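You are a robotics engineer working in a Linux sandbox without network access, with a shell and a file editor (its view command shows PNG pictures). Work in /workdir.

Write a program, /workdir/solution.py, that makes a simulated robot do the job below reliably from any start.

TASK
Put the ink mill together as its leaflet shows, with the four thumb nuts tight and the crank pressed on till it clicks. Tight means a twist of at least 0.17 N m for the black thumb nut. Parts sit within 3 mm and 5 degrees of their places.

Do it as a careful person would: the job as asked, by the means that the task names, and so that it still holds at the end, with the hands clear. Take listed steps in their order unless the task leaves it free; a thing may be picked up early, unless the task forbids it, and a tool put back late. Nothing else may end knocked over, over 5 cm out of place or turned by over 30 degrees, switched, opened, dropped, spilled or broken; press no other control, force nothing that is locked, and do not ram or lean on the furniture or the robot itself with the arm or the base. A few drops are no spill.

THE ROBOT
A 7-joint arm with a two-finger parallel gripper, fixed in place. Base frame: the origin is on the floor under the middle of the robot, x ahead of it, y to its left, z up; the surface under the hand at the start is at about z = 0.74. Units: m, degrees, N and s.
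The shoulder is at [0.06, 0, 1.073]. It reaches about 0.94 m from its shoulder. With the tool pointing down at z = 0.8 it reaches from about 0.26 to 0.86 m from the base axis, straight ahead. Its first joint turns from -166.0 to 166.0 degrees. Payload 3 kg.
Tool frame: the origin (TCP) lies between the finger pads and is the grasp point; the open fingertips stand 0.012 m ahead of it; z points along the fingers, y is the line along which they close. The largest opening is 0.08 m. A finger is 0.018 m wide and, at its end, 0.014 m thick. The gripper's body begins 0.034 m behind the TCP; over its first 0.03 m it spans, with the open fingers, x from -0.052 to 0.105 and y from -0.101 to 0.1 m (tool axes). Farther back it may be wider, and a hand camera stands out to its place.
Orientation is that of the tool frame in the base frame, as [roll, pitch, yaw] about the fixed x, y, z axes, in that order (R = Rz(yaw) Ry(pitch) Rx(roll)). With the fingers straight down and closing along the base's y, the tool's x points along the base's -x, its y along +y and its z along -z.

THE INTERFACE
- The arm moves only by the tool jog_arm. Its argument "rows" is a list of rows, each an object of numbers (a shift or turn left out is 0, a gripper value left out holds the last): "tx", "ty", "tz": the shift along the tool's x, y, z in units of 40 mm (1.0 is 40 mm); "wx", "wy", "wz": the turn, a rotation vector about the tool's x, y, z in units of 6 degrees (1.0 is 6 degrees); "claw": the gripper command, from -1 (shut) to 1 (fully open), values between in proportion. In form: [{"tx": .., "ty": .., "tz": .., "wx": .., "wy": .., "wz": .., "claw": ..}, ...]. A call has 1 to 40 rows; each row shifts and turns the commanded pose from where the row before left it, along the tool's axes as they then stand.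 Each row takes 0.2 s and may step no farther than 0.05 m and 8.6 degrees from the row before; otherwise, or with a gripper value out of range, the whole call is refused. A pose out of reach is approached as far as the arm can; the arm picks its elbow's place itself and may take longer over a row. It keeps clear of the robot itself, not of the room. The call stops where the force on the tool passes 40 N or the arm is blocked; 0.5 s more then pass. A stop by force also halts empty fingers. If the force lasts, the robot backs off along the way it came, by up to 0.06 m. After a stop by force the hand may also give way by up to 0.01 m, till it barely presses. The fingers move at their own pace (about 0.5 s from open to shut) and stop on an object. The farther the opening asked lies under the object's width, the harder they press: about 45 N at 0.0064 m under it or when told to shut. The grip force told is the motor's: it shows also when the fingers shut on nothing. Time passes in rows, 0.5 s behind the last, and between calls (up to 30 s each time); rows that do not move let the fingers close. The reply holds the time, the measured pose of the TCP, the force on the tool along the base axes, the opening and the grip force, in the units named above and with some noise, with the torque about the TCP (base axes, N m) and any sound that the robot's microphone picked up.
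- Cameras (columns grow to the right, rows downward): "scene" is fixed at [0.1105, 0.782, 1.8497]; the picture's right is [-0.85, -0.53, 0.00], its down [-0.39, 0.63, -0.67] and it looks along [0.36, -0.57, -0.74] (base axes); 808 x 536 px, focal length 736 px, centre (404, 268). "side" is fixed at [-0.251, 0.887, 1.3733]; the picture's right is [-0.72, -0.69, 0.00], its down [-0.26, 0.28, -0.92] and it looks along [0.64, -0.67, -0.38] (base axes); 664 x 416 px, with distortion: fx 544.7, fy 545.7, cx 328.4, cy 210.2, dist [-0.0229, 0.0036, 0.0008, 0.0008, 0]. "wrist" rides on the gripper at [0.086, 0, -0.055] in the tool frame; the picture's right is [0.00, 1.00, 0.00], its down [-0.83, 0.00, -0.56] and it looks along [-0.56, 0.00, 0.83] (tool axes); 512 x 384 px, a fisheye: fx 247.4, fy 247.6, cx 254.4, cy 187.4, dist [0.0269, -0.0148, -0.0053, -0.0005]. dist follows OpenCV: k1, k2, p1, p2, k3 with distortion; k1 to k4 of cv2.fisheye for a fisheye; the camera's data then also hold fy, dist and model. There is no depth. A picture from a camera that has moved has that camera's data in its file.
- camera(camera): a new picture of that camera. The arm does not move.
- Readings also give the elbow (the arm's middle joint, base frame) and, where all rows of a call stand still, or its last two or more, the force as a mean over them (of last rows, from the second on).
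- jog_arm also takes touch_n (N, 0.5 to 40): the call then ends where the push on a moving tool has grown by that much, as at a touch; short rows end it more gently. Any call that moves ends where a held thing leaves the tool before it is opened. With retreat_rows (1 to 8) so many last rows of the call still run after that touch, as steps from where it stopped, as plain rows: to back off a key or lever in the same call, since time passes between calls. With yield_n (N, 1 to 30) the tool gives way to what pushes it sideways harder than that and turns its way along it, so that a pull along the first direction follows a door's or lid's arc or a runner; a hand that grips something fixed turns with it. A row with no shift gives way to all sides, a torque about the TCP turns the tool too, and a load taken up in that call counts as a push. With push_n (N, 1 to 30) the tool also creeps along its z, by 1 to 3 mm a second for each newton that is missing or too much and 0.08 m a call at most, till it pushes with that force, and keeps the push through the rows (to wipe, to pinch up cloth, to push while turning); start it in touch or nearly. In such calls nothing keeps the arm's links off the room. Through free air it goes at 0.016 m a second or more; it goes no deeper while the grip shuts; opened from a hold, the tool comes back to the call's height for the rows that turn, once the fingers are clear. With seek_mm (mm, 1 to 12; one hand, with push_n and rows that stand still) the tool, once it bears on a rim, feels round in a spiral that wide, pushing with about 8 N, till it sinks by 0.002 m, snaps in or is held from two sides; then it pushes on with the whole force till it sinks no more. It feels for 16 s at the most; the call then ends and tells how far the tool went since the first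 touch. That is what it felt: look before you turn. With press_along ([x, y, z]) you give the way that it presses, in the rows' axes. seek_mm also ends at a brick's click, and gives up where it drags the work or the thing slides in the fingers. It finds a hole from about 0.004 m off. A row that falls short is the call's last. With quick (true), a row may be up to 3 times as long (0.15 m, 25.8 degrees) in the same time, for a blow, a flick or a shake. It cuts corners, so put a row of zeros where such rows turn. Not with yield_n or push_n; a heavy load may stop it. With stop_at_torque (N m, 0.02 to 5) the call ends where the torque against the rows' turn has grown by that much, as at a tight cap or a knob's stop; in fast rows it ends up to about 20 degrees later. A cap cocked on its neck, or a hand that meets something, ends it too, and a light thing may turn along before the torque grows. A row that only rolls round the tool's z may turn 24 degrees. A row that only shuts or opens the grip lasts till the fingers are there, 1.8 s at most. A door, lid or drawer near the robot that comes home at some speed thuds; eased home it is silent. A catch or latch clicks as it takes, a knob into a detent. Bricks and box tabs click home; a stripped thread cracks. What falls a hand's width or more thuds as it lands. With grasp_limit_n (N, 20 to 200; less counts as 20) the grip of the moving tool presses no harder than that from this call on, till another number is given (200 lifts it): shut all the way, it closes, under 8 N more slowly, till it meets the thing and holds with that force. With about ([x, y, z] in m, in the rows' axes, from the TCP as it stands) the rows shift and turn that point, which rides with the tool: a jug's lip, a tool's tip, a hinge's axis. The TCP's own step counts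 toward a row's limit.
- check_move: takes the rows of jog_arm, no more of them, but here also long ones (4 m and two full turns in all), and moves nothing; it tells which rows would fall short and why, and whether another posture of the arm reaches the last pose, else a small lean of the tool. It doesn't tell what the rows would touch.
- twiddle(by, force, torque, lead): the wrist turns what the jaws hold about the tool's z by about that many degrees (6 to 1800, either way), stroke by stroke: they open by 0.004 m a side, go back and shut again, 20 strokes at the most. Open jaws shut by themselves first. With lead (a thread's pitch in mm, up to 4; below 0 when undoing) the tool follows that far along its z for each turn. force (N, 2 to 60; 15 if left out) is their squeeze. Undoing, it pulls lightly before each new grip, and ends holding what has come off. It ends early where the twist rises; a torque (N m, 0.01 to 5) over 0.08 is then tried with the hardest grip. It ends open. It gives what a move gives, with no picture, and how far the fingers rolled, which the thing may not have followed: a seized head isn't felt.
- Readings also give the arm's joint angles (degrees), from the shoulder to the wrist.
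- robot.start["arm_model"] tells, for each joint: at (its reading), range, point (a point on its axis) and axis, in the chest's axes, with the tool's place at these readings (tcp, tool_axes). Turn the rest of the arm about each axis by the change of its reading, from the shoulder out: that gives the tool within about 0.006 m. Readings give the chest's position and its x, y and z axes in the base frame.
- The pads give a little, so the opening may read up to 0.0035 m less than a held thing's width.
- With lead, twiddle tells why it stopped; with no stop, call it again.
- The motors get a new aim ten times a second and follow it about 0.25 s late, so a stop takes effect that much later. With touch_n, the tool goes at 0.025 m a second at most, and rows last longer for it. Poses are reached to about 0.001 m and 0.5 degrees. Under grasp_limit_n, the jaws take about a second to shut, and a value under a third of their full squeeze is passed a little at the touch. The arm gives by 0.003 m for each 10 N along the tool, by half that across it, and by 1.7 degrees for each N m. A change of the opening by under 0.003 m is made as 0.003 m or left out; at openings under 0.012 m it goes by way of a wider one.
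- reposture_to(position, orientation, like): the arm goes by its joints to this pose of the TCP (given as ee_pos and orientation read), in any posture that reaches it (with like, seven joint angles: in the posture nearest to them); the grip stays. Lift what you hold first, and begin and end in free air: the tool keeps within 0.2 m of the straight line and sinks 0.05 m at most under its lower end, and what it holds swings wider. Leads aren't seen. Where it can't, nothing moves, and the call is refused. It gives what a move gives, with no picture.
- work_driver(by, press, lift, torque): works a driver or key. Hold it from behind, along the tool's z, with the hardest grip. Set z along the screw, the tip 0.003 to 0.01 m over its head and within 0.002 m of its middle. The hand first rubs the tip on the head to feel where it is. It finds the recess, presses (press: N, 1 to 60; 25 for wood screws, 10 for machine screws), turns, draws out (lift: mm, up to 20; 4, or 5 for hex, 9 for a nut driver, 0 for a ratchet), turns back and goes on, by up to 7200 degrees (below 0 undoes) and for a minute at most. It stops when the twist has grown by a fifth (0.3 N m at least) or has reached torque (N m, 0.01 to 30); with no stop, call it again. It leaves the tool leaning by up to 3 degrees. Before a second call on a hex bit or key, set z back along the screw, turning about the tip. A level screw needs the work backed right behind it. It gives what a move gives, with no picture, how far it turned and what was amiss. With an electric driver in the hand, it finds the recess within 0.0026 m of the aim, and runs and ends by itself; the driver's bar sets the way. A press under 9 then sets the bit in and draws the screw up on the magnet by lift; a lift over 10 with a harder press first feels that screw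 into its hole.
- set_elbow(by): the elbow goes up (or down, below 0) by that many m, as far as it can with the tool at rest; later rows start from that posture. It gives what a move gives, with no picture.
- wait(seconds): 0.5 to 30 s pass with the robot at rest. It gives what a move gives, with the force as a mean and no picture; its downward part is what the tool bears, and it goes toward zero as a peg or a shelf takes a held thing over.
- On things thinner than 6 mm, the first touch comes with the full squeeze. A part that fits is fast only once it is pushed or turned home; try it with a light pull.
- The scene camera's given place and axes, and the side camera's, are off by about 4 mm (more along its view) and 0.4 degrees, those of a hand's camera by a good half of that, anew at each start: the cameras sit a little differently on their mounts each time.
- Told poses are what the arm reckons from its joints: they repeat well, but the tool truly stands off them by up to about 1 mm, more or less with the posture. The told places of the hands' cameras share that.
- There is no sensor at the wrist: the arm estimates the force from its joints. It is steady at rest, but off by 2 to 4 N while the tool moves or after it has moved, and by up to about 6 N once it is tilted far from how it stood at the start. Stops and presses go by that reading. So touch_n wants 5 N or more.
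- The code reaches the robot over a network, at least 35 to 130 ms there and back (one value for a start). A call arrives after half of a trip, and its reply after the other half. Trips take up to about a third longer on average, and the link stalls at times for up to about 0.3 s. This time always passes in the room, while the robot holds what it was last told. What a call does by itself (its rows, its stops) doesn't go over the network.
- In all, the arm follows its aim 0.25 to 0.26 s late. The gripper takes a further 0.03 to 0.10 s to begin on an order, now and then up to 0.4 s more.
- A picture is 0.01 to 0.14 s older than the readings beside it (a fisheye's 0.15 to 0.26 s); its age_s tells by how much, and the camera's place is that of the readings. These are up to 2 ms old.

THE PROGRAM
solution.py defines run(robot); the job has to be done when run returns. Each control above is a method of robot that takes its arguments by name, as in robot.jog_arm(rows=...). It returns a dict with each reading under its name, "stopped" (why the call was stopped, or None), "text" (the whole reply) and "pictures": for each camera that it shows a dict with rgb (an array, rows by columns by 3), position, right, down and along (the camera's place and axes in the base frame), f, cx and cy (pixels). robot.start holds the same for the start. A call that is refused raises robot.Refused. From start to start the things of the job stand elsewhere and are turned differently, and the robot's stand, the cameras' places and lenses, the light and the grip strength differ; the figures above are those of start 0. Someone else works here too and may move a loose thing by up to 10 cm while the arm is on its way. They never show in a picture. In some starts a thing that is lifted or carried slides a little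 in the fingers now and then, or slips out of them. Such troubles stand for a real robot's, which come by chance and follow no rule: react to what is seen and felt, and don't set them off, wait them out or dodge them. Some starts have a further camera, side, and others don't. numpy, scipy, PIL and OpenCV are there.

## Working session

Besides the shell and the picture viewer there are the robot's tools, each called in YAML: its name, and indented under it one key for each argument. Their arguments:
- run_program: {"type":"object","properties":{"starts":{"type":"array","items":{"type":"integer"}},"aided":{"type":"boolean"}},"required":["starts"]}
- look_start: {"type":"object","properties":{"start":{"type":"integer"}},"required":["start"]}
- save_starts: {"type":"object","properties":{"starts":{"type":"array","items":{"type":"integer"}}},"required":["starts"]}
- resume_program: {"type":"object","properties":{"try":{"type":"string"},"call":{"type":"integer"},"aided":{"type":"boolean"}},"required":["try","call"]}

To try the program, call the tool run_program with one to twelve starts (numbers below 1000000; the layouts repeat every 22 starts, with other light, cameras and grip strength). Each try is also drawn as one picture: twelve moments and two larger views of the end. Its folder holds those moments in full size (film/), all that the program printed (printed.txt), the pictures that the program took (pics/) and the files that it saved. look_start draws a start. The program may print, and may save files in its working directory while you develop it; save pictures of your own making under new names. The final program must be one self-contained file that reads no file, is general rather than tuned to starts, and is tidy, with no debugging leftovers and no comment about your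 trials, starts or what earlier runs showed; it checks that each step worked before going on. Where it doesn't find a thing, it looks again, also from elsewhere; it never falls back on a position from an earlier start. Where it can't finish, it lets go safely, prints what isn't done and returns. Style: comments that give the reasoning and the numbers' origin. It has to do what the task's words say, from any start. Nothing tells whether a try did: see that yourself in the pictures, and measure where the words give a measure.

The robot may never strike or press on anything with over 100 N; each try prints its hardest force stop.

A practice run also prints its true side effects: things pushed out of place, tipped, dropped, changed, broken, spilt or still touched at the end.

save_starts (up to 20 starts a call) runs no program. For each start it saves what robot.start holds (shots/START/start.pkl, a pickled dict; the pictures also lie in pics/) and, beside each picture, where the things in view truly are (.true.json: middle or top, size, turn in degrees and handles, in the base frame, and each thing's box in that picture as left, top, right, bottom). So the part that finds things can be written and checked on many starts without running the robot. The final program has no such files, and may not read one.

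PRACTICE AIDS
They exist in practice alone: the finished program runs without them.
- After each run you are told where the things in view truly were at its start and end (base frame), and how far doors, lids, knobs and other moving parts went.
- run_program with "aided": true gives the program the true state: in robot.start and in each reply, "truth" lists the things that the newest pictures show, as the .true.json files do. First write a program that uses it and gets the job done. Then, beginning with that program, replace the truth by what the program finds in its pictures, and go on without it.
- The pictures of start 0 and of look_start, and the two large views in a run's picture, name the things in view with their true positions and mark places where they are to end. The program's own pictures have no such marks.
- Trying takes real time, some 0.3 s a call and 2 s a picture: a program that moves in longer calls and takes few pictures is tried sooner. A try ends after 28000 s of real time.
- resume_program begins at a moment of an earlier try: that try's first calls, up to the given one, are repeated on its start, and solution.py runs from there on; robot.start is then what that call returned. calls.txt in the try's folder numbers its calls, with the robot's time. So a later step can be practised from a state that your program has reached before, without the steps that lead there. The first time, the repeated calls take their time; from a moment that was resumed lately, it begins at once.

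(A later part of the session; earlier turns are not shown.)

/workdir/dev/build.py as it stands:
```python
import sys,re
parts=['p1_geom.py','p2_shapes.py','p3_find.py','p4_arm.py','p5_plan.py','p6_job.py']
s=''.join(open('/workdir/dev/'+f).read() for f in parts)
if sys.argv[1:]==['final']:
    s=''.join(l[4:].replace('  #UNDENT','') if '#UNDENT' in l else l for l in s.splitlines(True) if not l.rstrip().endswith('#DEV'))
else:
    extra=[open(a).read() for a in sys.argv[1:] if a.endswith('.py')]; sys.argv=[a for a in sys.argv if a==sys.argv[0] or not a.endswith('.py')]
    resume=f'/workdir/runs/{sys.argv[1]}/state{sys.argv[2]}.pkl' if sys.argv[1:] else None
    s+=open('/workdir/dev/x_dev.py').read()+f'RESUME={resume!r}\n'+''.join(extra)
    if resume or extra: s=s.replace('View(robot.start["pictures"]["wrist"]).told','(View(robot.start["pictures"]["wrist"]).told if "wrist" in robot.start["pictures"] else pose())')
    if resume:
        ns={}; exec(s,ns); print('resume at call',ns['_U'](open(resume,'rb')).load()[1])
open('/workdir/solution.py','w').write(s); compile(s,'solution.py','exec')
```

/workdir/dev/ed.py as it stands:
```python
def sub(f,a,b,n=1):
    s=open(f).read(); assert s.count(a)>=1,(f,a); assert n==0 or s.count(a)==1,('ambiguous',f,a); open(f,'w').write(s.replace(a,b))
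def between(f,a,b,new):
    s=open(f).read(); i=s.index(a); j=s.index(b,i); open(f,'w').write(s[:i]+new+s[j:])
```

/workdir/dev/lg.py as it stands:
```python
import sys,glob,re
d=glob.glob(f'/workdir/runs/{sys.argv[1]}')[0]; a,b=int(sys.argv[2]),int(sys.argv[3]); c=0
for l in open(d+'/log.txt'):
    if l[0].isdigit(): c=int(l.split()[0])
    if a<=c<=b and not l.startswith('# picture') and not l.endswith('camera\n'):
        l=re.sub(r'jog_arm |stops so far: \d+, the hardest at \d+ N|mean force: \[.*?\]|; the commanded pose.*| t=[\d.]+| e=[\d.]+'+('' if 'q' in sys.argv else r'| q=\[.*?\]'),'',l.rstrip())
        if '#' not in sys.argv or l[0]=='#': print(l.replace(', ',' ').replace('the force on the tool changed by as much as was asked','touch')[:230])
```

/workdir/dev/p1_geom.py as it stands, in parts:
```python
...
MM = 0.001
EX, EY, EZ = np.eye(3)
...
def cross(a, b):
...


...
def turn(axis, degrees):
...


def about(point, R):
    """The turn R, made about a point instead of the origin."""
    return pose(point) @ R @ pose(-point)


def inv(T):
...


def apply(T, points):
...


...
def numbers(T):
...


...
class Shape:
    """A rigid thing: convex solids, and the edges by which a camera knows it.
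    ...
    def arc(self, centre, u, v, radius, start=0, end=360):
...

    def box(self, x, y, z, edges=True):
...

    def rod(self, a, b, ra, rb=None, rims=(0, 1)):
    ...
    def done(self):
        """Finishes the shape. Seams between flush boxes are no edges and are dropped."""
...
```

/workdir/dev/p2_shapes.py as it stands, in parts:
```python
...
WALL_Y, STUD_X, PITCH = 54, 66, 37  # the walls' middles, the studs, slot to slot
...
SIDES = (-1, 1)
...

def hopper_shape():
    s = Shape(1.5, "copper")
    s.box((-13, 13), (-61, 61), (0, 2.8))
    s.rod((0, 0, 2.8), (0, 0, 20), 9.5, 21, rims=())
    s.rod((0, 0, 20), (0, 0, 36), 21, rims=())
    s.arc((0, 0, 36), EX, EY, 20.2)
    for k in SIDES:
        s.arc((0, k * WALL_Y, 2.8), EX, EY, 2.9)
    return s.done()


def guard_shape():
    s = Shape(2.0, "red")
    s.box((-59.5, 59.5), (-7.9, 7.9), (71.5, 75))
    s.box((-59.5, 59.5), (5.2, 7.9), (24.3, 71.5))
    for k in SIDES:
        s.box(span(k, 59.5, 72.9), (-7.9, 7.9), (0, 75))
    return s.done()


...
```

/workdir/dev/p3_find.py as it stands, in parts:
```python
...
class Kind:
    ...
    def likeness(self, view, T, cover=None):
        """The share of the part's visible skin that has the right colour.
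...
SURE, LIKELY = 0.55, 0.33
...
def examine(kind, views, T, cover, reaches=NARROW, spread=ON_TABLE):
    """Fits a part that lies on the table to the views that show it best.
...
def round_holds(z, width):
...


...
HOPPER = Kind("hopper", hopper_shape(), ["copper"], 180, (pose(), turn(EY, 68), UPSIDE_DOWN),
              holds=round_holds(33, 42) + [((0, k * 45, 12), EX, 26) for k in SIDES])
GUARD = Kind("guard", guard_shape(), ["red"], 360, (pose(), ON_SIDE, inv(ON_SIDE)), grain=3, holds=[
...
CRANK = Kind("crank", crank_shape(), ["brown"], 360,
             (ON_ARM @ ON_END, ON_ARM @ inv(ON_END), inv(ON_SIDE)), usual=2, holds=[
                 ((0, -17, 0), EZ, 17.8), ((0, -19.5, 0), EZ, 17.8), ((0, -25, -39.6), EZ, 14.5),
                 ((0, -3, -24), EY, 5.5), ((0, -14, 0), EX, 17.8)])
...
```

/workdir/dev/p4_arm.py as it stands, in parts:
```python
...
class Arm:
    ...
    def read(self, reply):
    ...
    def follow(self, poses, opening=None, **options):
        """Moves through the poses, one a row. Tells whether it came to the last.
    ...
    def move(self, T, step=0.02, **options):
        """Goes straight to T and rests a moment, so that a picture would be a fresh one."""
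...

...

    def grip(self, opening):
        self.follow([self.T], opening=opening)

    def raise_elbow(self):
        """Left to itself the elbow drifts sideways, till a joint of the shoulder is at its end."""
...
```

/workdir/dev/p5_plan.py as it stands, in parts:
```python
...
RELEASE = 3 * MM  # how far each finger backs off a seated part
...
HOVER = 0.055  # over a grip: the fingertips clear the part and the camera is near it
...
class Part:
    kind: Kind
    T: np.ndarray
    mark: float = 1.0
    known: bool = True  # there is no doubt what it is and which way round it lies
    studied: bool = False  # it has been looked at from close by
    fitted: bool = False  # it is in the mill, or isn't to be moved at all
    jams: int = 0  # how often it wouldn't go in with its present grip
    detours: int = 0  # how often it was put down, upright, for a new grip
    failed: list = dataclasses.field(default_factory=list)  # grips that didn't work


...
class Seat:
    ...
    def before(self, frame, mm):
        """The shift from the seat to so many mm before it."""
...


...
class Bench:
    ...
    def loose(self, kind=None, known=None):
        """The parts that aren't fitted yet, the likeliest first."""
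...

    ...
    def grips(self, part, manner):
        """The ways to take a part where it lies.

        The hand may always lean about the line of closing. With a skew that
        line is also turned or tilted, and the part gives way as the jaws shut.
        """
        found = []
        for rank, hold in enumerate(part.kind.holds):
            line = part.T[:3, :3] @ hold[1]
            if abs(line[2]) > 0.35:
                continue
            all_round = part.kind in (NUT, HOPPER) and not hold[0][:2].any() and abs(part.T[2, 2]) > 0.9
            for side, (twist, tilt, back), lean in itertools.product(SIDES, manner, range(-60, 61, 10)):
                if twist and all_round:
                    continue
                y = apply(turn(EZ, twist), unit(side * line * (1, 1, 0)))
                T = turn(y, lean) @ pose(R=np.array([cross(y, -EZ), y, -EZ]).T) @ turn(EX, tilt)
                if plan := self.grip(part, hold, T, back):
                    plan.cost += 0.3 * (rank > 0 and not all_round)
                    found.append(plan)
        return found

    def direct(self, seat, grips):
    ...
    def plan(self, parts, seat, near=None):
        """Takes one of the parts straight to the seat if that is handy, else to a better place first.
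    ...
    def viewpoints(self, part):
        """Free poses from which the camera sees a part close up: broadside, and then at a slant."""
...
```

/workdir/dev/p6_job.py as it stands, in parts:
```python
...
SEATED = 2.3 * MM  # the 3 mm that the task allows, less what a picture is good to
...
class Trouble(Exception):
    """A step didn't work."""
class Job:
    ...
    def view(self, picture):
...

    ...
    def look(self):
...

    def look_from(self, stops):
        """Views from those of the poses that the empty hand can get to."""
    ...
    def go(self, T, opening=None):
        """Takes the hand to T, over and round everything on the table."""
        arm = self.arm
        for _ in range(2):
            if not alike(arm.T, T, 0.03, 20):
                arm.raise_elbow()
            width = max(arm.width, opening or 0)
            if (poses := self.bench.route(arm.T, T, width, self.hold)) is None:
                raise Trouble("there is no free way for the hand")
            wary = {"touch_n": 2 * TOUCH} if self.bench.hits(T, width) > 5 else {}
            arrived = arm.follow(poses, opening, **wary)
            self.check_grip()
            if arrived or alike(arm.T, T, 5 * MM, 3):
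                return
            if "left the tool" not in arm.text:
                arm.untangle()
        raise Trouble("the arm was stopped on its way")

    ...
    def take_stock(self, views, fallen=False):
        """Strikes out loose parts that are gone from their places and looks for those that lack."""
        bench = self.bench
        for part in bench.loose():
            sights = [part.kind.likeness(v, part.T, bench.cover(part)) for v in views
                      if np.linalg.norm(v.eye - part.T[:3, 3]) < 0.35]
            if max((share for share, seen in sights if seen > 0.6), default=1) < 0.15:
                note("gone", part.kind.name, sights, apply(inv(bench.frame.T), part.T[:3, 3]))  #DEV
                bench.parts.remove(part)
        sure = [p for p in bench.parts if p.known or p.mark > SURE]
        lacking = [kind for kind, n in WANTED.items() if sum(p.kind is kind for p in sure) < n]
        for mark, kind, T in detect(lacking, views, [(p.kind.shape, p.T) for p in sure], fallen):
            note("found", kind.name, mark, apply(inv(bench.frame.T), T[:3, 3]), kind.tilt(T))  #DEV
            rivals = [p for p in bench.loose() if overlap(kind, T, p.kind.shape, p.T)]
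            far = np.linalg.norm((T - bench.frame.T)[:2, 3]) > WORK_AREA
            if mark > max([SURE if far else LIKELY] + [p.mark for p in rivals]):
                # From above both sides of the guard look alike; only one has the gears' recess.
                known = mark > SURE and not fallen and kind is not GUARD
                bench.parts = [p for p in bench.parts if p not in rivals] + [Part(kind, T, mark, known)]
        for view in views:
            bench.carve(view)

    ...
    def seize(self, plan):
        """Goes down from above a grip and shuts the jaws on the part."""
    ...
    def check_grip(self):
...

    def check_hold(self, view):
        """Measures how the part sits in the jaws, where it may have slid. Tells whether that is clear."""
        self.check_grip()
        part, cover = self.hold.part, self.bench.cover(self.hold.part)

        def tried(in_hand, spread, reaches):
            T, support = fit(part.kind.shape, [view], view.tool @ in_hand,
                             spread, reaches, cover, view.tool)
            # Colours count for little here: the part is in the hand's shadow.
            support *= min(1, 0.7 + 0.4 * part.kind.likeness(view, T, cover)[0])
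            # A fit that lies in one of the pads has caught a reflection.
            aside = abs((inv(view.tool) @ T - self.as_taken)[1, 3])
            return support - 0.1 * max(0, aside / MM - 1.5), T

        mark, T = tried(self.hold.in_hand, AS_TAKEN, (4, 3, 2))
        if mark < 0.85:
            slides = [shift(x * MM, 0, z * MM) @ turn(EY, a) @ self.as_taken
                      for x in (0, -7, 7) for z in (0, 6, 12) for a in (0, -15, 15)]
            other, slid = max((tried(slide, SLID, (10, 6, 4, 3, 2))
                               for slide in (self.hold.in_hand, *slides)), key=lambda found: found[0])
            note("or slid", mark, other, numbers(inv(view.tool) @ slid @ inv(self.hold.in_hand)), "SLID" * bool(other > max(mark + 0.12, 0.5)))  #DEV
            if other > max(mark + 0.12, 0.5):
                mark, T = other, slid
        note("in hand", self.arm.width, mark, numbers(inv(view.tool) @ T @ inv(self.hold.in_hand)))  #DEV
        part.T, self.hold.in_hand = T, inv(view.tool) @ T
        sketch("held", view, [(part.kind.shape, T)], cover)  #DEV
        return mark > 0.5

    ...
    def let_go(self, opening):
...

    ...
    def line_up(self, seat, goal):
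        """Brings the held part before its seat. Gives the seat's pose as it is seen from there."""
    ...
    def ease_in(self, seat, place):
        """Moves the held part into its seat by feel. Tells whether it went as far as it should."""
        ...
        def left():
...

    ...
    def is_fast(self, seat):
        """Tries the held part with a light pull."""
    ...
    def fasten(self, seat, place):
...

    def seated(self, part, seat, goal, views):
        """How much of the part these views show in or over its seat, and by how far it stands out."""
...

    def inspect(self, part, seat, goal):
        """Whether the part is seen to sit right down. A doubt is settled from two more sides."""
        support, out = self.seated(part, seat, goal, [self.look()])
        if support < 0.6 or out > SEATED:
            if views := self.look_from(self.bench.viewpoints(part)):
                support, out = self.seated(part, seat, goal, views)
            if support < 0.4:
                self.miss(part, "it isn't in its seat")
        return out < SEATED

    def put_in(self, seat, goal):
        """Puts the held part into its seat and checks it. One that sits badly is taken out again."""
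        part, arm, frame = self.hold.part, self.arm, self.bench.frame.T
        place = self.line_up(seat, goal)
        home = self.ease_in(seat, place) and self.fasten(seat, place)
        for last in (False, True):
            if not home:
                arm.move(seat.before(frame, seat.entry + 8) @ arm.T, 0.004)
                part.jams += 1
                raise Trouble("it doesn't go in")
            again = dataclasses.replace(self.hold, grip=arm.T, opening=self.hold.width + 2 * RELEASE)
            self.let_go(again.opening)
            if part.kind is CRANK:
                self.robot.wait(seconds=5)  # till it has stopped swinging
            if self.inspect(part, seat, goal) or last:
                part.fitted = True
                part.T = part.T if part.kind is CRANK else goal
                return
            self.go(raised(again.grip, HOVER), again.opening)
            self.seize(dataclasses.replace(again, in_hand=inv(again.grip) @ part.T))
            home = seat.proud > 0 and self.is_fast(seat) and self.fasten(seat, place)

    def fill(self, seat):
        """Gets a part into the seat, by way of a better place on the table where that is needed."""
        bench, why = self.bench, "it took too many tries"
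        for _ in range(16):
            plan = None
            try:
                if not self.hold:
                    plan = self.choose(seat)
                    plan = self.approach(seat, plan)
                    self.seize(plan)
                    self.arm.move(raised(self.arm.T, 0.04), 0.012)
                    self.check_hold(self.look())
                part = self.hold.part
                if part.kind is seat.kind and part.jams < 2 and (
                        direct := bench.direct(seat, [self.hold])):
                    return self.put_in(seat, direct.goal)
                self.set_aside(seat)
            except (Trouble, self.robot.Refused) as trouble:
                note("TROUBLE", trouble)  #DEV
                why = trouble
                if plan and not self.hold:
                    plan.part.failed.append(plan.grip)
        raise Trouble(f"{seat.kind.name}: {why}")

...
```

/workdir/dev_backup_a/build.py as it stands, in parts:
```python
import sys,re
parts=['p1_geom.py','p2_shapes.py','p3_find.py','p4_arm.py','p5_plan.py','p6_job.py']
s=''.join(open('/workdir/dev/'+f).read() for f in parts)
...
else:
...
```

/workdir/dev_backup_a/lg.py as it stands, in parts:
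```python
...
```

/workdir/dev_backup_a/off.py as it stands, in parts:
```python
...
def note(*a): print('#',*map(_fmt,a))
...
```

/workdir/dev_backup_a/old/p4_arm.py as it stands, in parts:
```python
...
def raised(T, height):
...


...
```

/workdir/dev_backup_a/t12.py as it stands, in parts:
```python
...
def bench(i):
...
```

```bash
cd /workdir/dev && cp -r /workdir/dev /workdir/dev_backup_b && cat ed.py && cat > e1.py <<'E'
from ed import *
between('p2_shapes.py','def hopper_shape():','def guard_shape():','''def hopper_shape():
    s = Shape(1.5, "copper")
    s.box((-12.9, 12.9), (-60.8, 60.8), (0, 2.8))
    s.rod((0, 0, 2.8), (0, 0, 21.5), 9.8, 21.9, rims=())
    s.rod((0, 0, 21.5), (0, 0, 35.5), 21.9, rims=())
    for k in SIDES:
        s.arc((0, k * WALL_Y, 2.8), EX, EY, 2.9)
    for s.lip, r, z in ((0, 20.2, 35.9), (1, 22.1, 35.6)):
        s.arc((0, 0, z), EX, EY, r)
    return s.done()


''')
sub('p3_find.py','round_holds(33, 42)','round_holds(33, 44)')
sub('p5_plan.py','''                    plan.cost += 0.3 * (rank > 0 and not all_round)
''','''                    plan.cost += 0.3 * (rank > 0 and not all_round)
                    # Held at a slant, the hopper shows the camera only one of its holes.
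                    plan.cost += part.kind is HOPPER and np.abs(hold[1]).max() < 0.99
''')
sub('p4_arm.py','''    def grip(self, opening):
        self.follow([self.T], opening=opening)
''','''    def grip(self, opening):
        if not self.follow([self.T], opening=opening):  # a jolt halts the fingers
            self.follow([self.T], opening=opening)
''')
between('p6_job.py','''        for part in bench.loose():
            sights =''','''        sure = [p for p in bench.parts if p.known''','''        for part in bench.loose():
            cover = bench.cover(part)
            sights = {v: part.kind.likeness(v, part.T, cover) for v in views
                      if np.linalg.norm(v.eye - part.T[:3, 3]) < 0.35}
            shares = {v: share for v, (share, seen) in sights.items() if seen > 0.6}
            # A long part that has been pushed along itself still shows in half of its old place.
            if (max(shares.values(), default=1) < 0.7
                    and examine(part.kind, list(shares), part.T, cover)[1] < 0.6 * LIKELY):
                note("gone", part.kind.name, part.mark, list(shares.values()), apply(inv(bench.frame.T), part.T[:3, 3]))  #DEV
                bench.parts.remove(part)
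''')
sub('p6_job.py','''                      for x in (0, -7, 7) for z in (0, 6, 12) for a in (0, -15, 15)]
''','''                      for x in (0, -7, 7) for z in (0, 6, 12) for a in (0, -15, 15)]
            if part.kind is HOPPER:  # its round rim can also roll between the pads
                slides += [self.hold.in_hand @ turn(EZ, a) for a in range(-16, 17, 4)]
''')
sub('p6_job.py','''            note("or slid", mark, other, numbers(inv(view.tool) @ slid @ inv(self.hold.in_hand)), "SLID" * bool(other > max(mark + 0.12, 0.5)))  #DEV
            if other > max(mark + 0.12, 0.5):
''','''            # More freedom always fits a little better. But after a jam a slide is to be expected.
            note("or slid", mark, other, numbers(inv(view.tool) @ slid @ inv(self.hold.in_hand)), "SLID" * bool(other > max(mark + (0.04 if part.jams else 0.12), 0.5)))  #DEV
            if other > max(mark + (0.04 if part.jams else 0.12), 0.5):
''')
sub('p6_job.py','''        self.check_grip()
        return left() < seat.proud + 2
''','''        self.check_grip()
        # A part that is in its narrow fit can't be far aside, and it sinks the last bit by itself.
        aside = np.linalg.norm(cross(way, (home - arm.T)[:3, 3]))
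        return left() < max(seat.proud + 2, 3.5) and aside < 6 * MM
''')
between('p6_job.py','''    def inspect(self''','''    def fill(self''','''    def inspect(self, part, seat, goal):
        """Whether the part is seen to sit right down. A doubt is settled from two more sides."""
        support, out = self.seated(part, seat, goal, [self.look()])
        if (support < 0.6 or out > SEATED) and (views := self.look_from(self.bench.viewpoints(part))):
            support, out = self.seated(part, seat, goal, views)
        return support > 0.4 and out < SEATED

    def put_in(self, seat, goal):
        """Puts the held part into its seat and checks it. One that sits badly is taken out again."""
        part, arm, frame = self.hold.part, self.arm, self.bench.frame.T
        place = self.line_up(seat, goal)
        home = self.ease_in(seat, place) and self.fasten(seat, place)
        while home:
            again = dataclasses.replace(self.hold, grip=arm.T, opening=self.hold.width + 2 * RELEASE)
            self.let_go(again.opening)
            if part.kind is CRANK:
                self.robot.wait(seconds=5)  # till it has stopped swinging
            part.faults += not (good := self.inspect(part, seat, goal))
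            if good or part.faults > 3:
                if not good:
                    print(f"The {part.kind.name} feels home but doesn't look it.")
                part.fitted = True
                part.T = part.T if part.kind is CRANK else goal
                return
            self.go(raised(again.grip, HOVER), again.opening)
            self.seize(dataclasses.replace(again, in_hand=inv(again.grip) @ part.T))
            home = seat.proud > 0 and self.is_fast(seat) and self.fasten(seat, place)
        arm.move(seat.before(frame, seat.entry + 8) @ arm.T, 0.004)
        part.jams += 1
        raise Trouble("it doesn't go in")

''')
sub('p5_plan.py','''    detours: int = 0''','''    faults: int = 0  # how often it was seen to sit badly in the mill
    detours: int = 0''')
E
python e1.py && python build.py 020_start31 16
```

```text
def sub(f,a,b,n=1):
    s=open(f).read(); assert s.count(a)>=1,(f,a); assert n==0 or s.count(a)==1,('ambiguous',f,a); open(f,'w').write(s.replace(a,b))
def between(f,a,b,new):
    s=open(f).read(); i=s.index(a); j=s.index(b,i); open(f,'w').write(s[:i]+new+s[j:])
resume at call 765
```

```bash
cd /workdir/dev && cat > inj_a.py <<'E'
_ease=Job.ease_in; _n=[0]
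def _bad(self,seat,place):
    if seat.kind is HOPPER and _n[0]<1:
        _n[0]+=1
        place=about(apply(place,(0,0.054,0)),turn(EZ,11))@place
        self.arm.move(raised(place@inv(self.hold.in_hand),0.025))
    return _ease(self,seat,place)
Job.ease_in=_bad
E
python build.py inj_a.py 020_start31 16
```

```text
resume at call 765
```

resume_program:
  try: "020_start31"
  call: 765

```text
start 31: the program ran to its end; ended at 1444 s after 91 calls; force stops 1, the hardest at 40 N; side effects: none; picture: runs/021_start31/film.png
truly, at the start (base frame, m): blue catch dish middle [0.476, -0.098, 0.748], turned -36.0 degrees; brass bearing block middle [0.544, 0.024, 0.751], turned -90.0 degrees; brass bearing block middle [0.591, 0.287, 0.751], turned 28.0 degrees; brass bearing block middle [0.707, 0.133, 0.751], turned -165.0 degrees; brass bearing block middle [0.515, 0.222, 0.751], turned -120.0 degrees; brass bearing block middle [0.721, 0.377, 0.751], turned 72.0 degrees; brass bearing block middle [0.796, 0.195, 0.751], turned 167.0 degrees; white roller middle [0.602, -0.227, 0.764], turned 168.0 degrees; white roller middle [0.723, -0.254, 0.764], turned 168.0 degrees; grey drive roller middle [0.658, -0.248, 0.764], turned -13.0 degrees; cap bar middle [0.343, 0.085, 0.751], turned -61.0 degrees; cap bar middle [0.639, 0.209, 0.751], turned -10.0 degrees; copper hopper middle [0.84, 0.307, 0.758], turned 102.0 degrees; red gear guard middle [0.744, -0.389, 0.777], turned -64.0 degrees; black thumb nut middle [0.519, 0.065, 0.748], turned 160.0 degrees; black thumb nut middle [0.495, 0.266, 0.748], turned -79.0 degrees
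truly, at the end (base frame, m): blue catch dish middle [0.631, -0.019, 0.76], turned 90.0 degrees; brass bearing block middle [0.667, 0.035, 0.797], turned -90.0 degrees; brass bearing block middle [0.704, -0.073, 0.797], turned -90.0 degrees; brass bearing block middle [0.63, -0.073, 0.797], turned -90.0 degrees; brass bearing block middle [0.704, 0.035, 0.797], turned -90.0 degrees; brass bearing block middle [0.667, -0.074, 0.797], turned 90.0 degrees; brass bearing block middle [0.63, 0.035, 0.797], turned 90.0 degrees; white roller middle [0.631, -0.011, 0.802], turned 180.0 degrees; white roller middle [0.705, -0.011, 0.802], turned -180.0 degrees; grey drive roller middle [0.667, -0.019, 0.802], turned -180.0 degrees; cap bar middle [0.668, 0.034, 0.819], turned 90.0 degrees; cap bar middle [0.667, -0.074, 0.819], turned 90.0 degrees; copper hopper middle [0.686, -0.02, 0.839], turned -90.0 degrees; red gear guard middle [0.667, 0.059, 0.789], turned -90.0 degrees; black thumb nut middle [0.601, -0.074, 0.829], turned 101.0 degrees; black thumb nut middle [0.601, 0.034, 0.829], turned 100.0 degrees
```

```bash
cd /workdir/dev && python lg.py 021_start31 765 900 '#' | grep -v '^# frame' | cut -c1-170
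```

```text
# close look hopper 0.834 [1.3 0.1 -0.0 | -0.0 -0.0 0.2]
# take 1.8 True 0.044 0.058 [0.84 21.4 0.775 -3.42 -19.7 170] skew 4.4e-16 [-12.1 8.65e-09 33.2]
# gripped 0.0437 [-0.5 -0.4 0.1 | -0.2 -0.3 -0.0]
# in hand 0.0437 0.916 [-1.3 -0.1 -0.2 | 0.1 -0.2 -0.0]
# in hand 0.0437 0.879 [0.0 0.0 0.0 | -0.0 -0.1 -0.0]
# felt -0.708 [-0.5 -0.1 0.6 | 0.1 0.1 0.1] [2.4 -0.3 0.6]
# seated 0.41 -0.115 (0.723 0.958) [0.1 0.3 -0.1 | -0.1 0.9 0.0]
# seated 0.321 1.88 (0.544 1) [1.4 -0.4 1.9 | 0.3 -0.1 -0.2]
# take 0 True 0.044 0.05 [0.615 -2 0.856 -4.29 19.6 12.9] skew 3.05e-15 [-21.4 -0.08 28.6]
# gripped 0.0437 [-0.3 -0.4 -0.7 | 0.0 -0.3 -0.3]
# TROUBLE it doesn't go in
# or slid 0.305 0.606 [9.1 -0.2 4.1 | -0.2 -0.3 -0.3] SLID
# in hand 0.0437 0.606 [9.1 -0.2 4.1 | -0.2 -0.3 -0.3]
# or slid 0.622 0.849 [-0.2 -0.0 0.1 | 3.6 -0.3 -10.1] SLID
# in hand 0.0437 0.849 [-0.2 -0.0 0.1 | 3.6 -0.3 -10.1]
# in hand 0.0437 0.858 [0.0 0.0 0.0 | -0.0 0.0 0.1]
# felt 0.255 [-0.0 0.1 -0.3 | -0.0 -0.1 0.2] [-0.6 -1.5 4.6]
# seated 0.884 0.802 (0.92 0.993) [0.1 0.1 0.8 | -0.1 0.4 -0.0]
# ======== step 17 call 805 cpu 5.93
# identify ((0.695 0.26) (0.373 0.524) (0.692 0.259))
# studied guard 0.695 0.26 [0.000634 -0.00449 1]
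# close look guard 0.965 [-0.0 -0.4 -0.0 | 0.0 -0.0 0.0]
# take 1.2 True 0.0158 0.03 [0.787 -29.7 0.813 0 -0 55.5] skew 0.258 [-0.0476 -3.22e-12 75]
# gripped 0.0154 [0.1 1.0 -0.7 | -0.0 -0.1 -0.3]
# MISS it slipped out of the fingers
# found guard 0.875 [0.0681 -0.377 0.000224] 0
# found guard 0.292 [0.104 -0.448 0.00817] 90
# identify ((0.652 0.444) (0.369 0) (0.65 0.446))
# studied guard 0.652 0.444 [0.000365 -0.00775 1]
# TROUBLE it slipped out of the fingers
# close look guard 0.999 [-0.8 -0.6 -0.0 | 0.0 -0.0 0.1]
# take 1.22 True 0.0158 0.03 [0.784 -30.5 0.813 0 -0 56.5] skew 0.444 [-0.0274 -4.44e-13 75]
# gripped 0.0154 [0.3 0.0 0.7 | 0.1 -0.0 -0.0]
# in hand 0.0154 0.992 [-0.1 0.1 -0.5 | 0.1 -0.2 -0.1]
# in hand 0.0154 0.93 [0.0 -0.1 -0.1 | 0.0 0.1 0.0]
# felt 0.482 [-0.1 0.1 -10.5 | 0.0 0.3 -0.0] [2.5 1.4 1]
# seated 1 -1.19 (0.963 1) [0.3 0.1 -1.2 | -0.1 0.3 -0.0]
# ======== step 18 call 836 cpu 12.1
# close look crank 0.791 [0.0 0.8 -0.3 | 0.3 -0.0 0.0]
# take 1.35 True 0.0178 0.032 [0.632 -39.7 0.755 -7.85 6.2 51.7] skew 1.46e-15 [16.5 1.11e-13 11.9]
# gripped 0.0171 [-0.2 -0.4 -0.4 | 0.3 -0.0 -0.3]
# in hand 0.0171 0.917 [-0.6 0.4 -0.2 | 0.0 -0.1 -0.0]
# in hand 0.0171 0.921 [-0.3 0.1 0.1 | 0.1 -0.0 -0.1]
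# felt 15.8 [-15.6 -0.2 -2.6 | -0.0 -0.2 0.3] [1.2 -0.1 -2.5]
# sought -2.37 [2.1 -1.5 1.6 | -0.5 -2.0 1.5] [4.2 -1.3 -0.3]
# seated 0.985 -2.14 (0.955 0.399) [-0.4 2.1 0.2 | -0.2 90.0 -0.4]
# elbow 0.0855
```

```bash
cd /workdir/dev && cat > t.py <<'E'
import glob,re,numpy as np,collections
S=collections.defaultdict(list)
for d in sorted(glob.glob('/workdir/runs/020*')+glob.glob('/workdir/runs/015*')):
    for seg in open(d+'/log.txt').read().split('======== step ')[1:]:
        n=int(seg.split()[0]); s=[l for l in seg.split('\n') if l.startswith('# seated')]
        if s:
            k=['dish']+['block']*6+['roller']*2+['drive']+['bar']*2+['nut']*4+['hopper','guard','crank']
            x=[float(a) for a in re.findall(r'-?[\d.]+(?:e-?\d+)?',s[-1])]
            S[k[n]].append((x[0],x[1],np.hypot(x[4],x[5]),np.linalg.norm(x[7:10]),len(s)))
for k,v in S.items():
    v=np.array(v); print(k,len(v),'support',np.sort(v[:,0])[:6],'out',np.sort(v[:,1])[-3:],'side',np.sort(v[:,2])[-3:].round(1),'ang',np.sort(v[:,3])[-3:].round(1),'2nd',(v[:,4]>1).sum())
E
python t.py
```

```text
dish 23 support [0.776 0.803 0.844 0.852 0.883 0.905] out [0.0923 0.171  0.508 ] side [1.4 1.5 1.9] ang [1.5 1.7 1.9] 2nd 0
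block 138 support [0.695 0.712 0.714 0.742 0.743 0.748] out [0.153 0.167 0.44 ] side [0.8 0.9 0.9] ang [1.7 1.8 1.9] 2nd 0
roller 46 support [0.766 0.823 0.833 0.843 0.849 0.85 ] out [-1.07  -0.964 -0.489] side [1.6 1.7 1.7] ang [0.4 0.6 0.7] 2nd 0
drive 23 support [0.813 0.834 0.84  0.842 0.844 0.844] out [-0.924 -0.901 -0.86 ] side [1.1 1.3 1.3] ang [0.5 0.6 0.9] 2nd 0
bar 46 support [0.861 0.879 0.89  0.891 0.894 0.897] out [0.92 1.15 1.94] side [1.1 1.1 1.1] ang [1.8 1.8 2.2] 2nd 0
nut 85 support [0.786 0.799 0.811 0.83  0.832 0.837] out [1.69 1.79 1.92] side [1.8 1.8 2. ] ang [2.1 2.1 2.1] 2nd 0
hopper 19 support [0.361 0.798 0.867 0.875 0.877 0.881] out [1.37 1.53 1.58] side [1.4 1.4 1.5] ang [0.8 0.8 2.1] 2nd 1
guard 18 support [0.923 0.945 0.963 0.966 0.967 0.975] out [-0.704  0.193  0.278] side [0.5 0.5 0.6] ang [0.5 0.5 0.5] 2nd 0
crank 18 support [0.613 0.646 0.663 0.663 0.707 0.713] out [0.406 1.14  1.27 ] side [2.4 2.4 2.4] ang [91.8 92.2 92.4] 2nd 0
```

```bash
cd /workdir/dev && python - <<'E'
from ed import *
sub('p6_job.py','return support > 0.4 and out < SEATED','return support > 0.5 and out < SEATED')
E
python build.py
```

```text
(no output)
```

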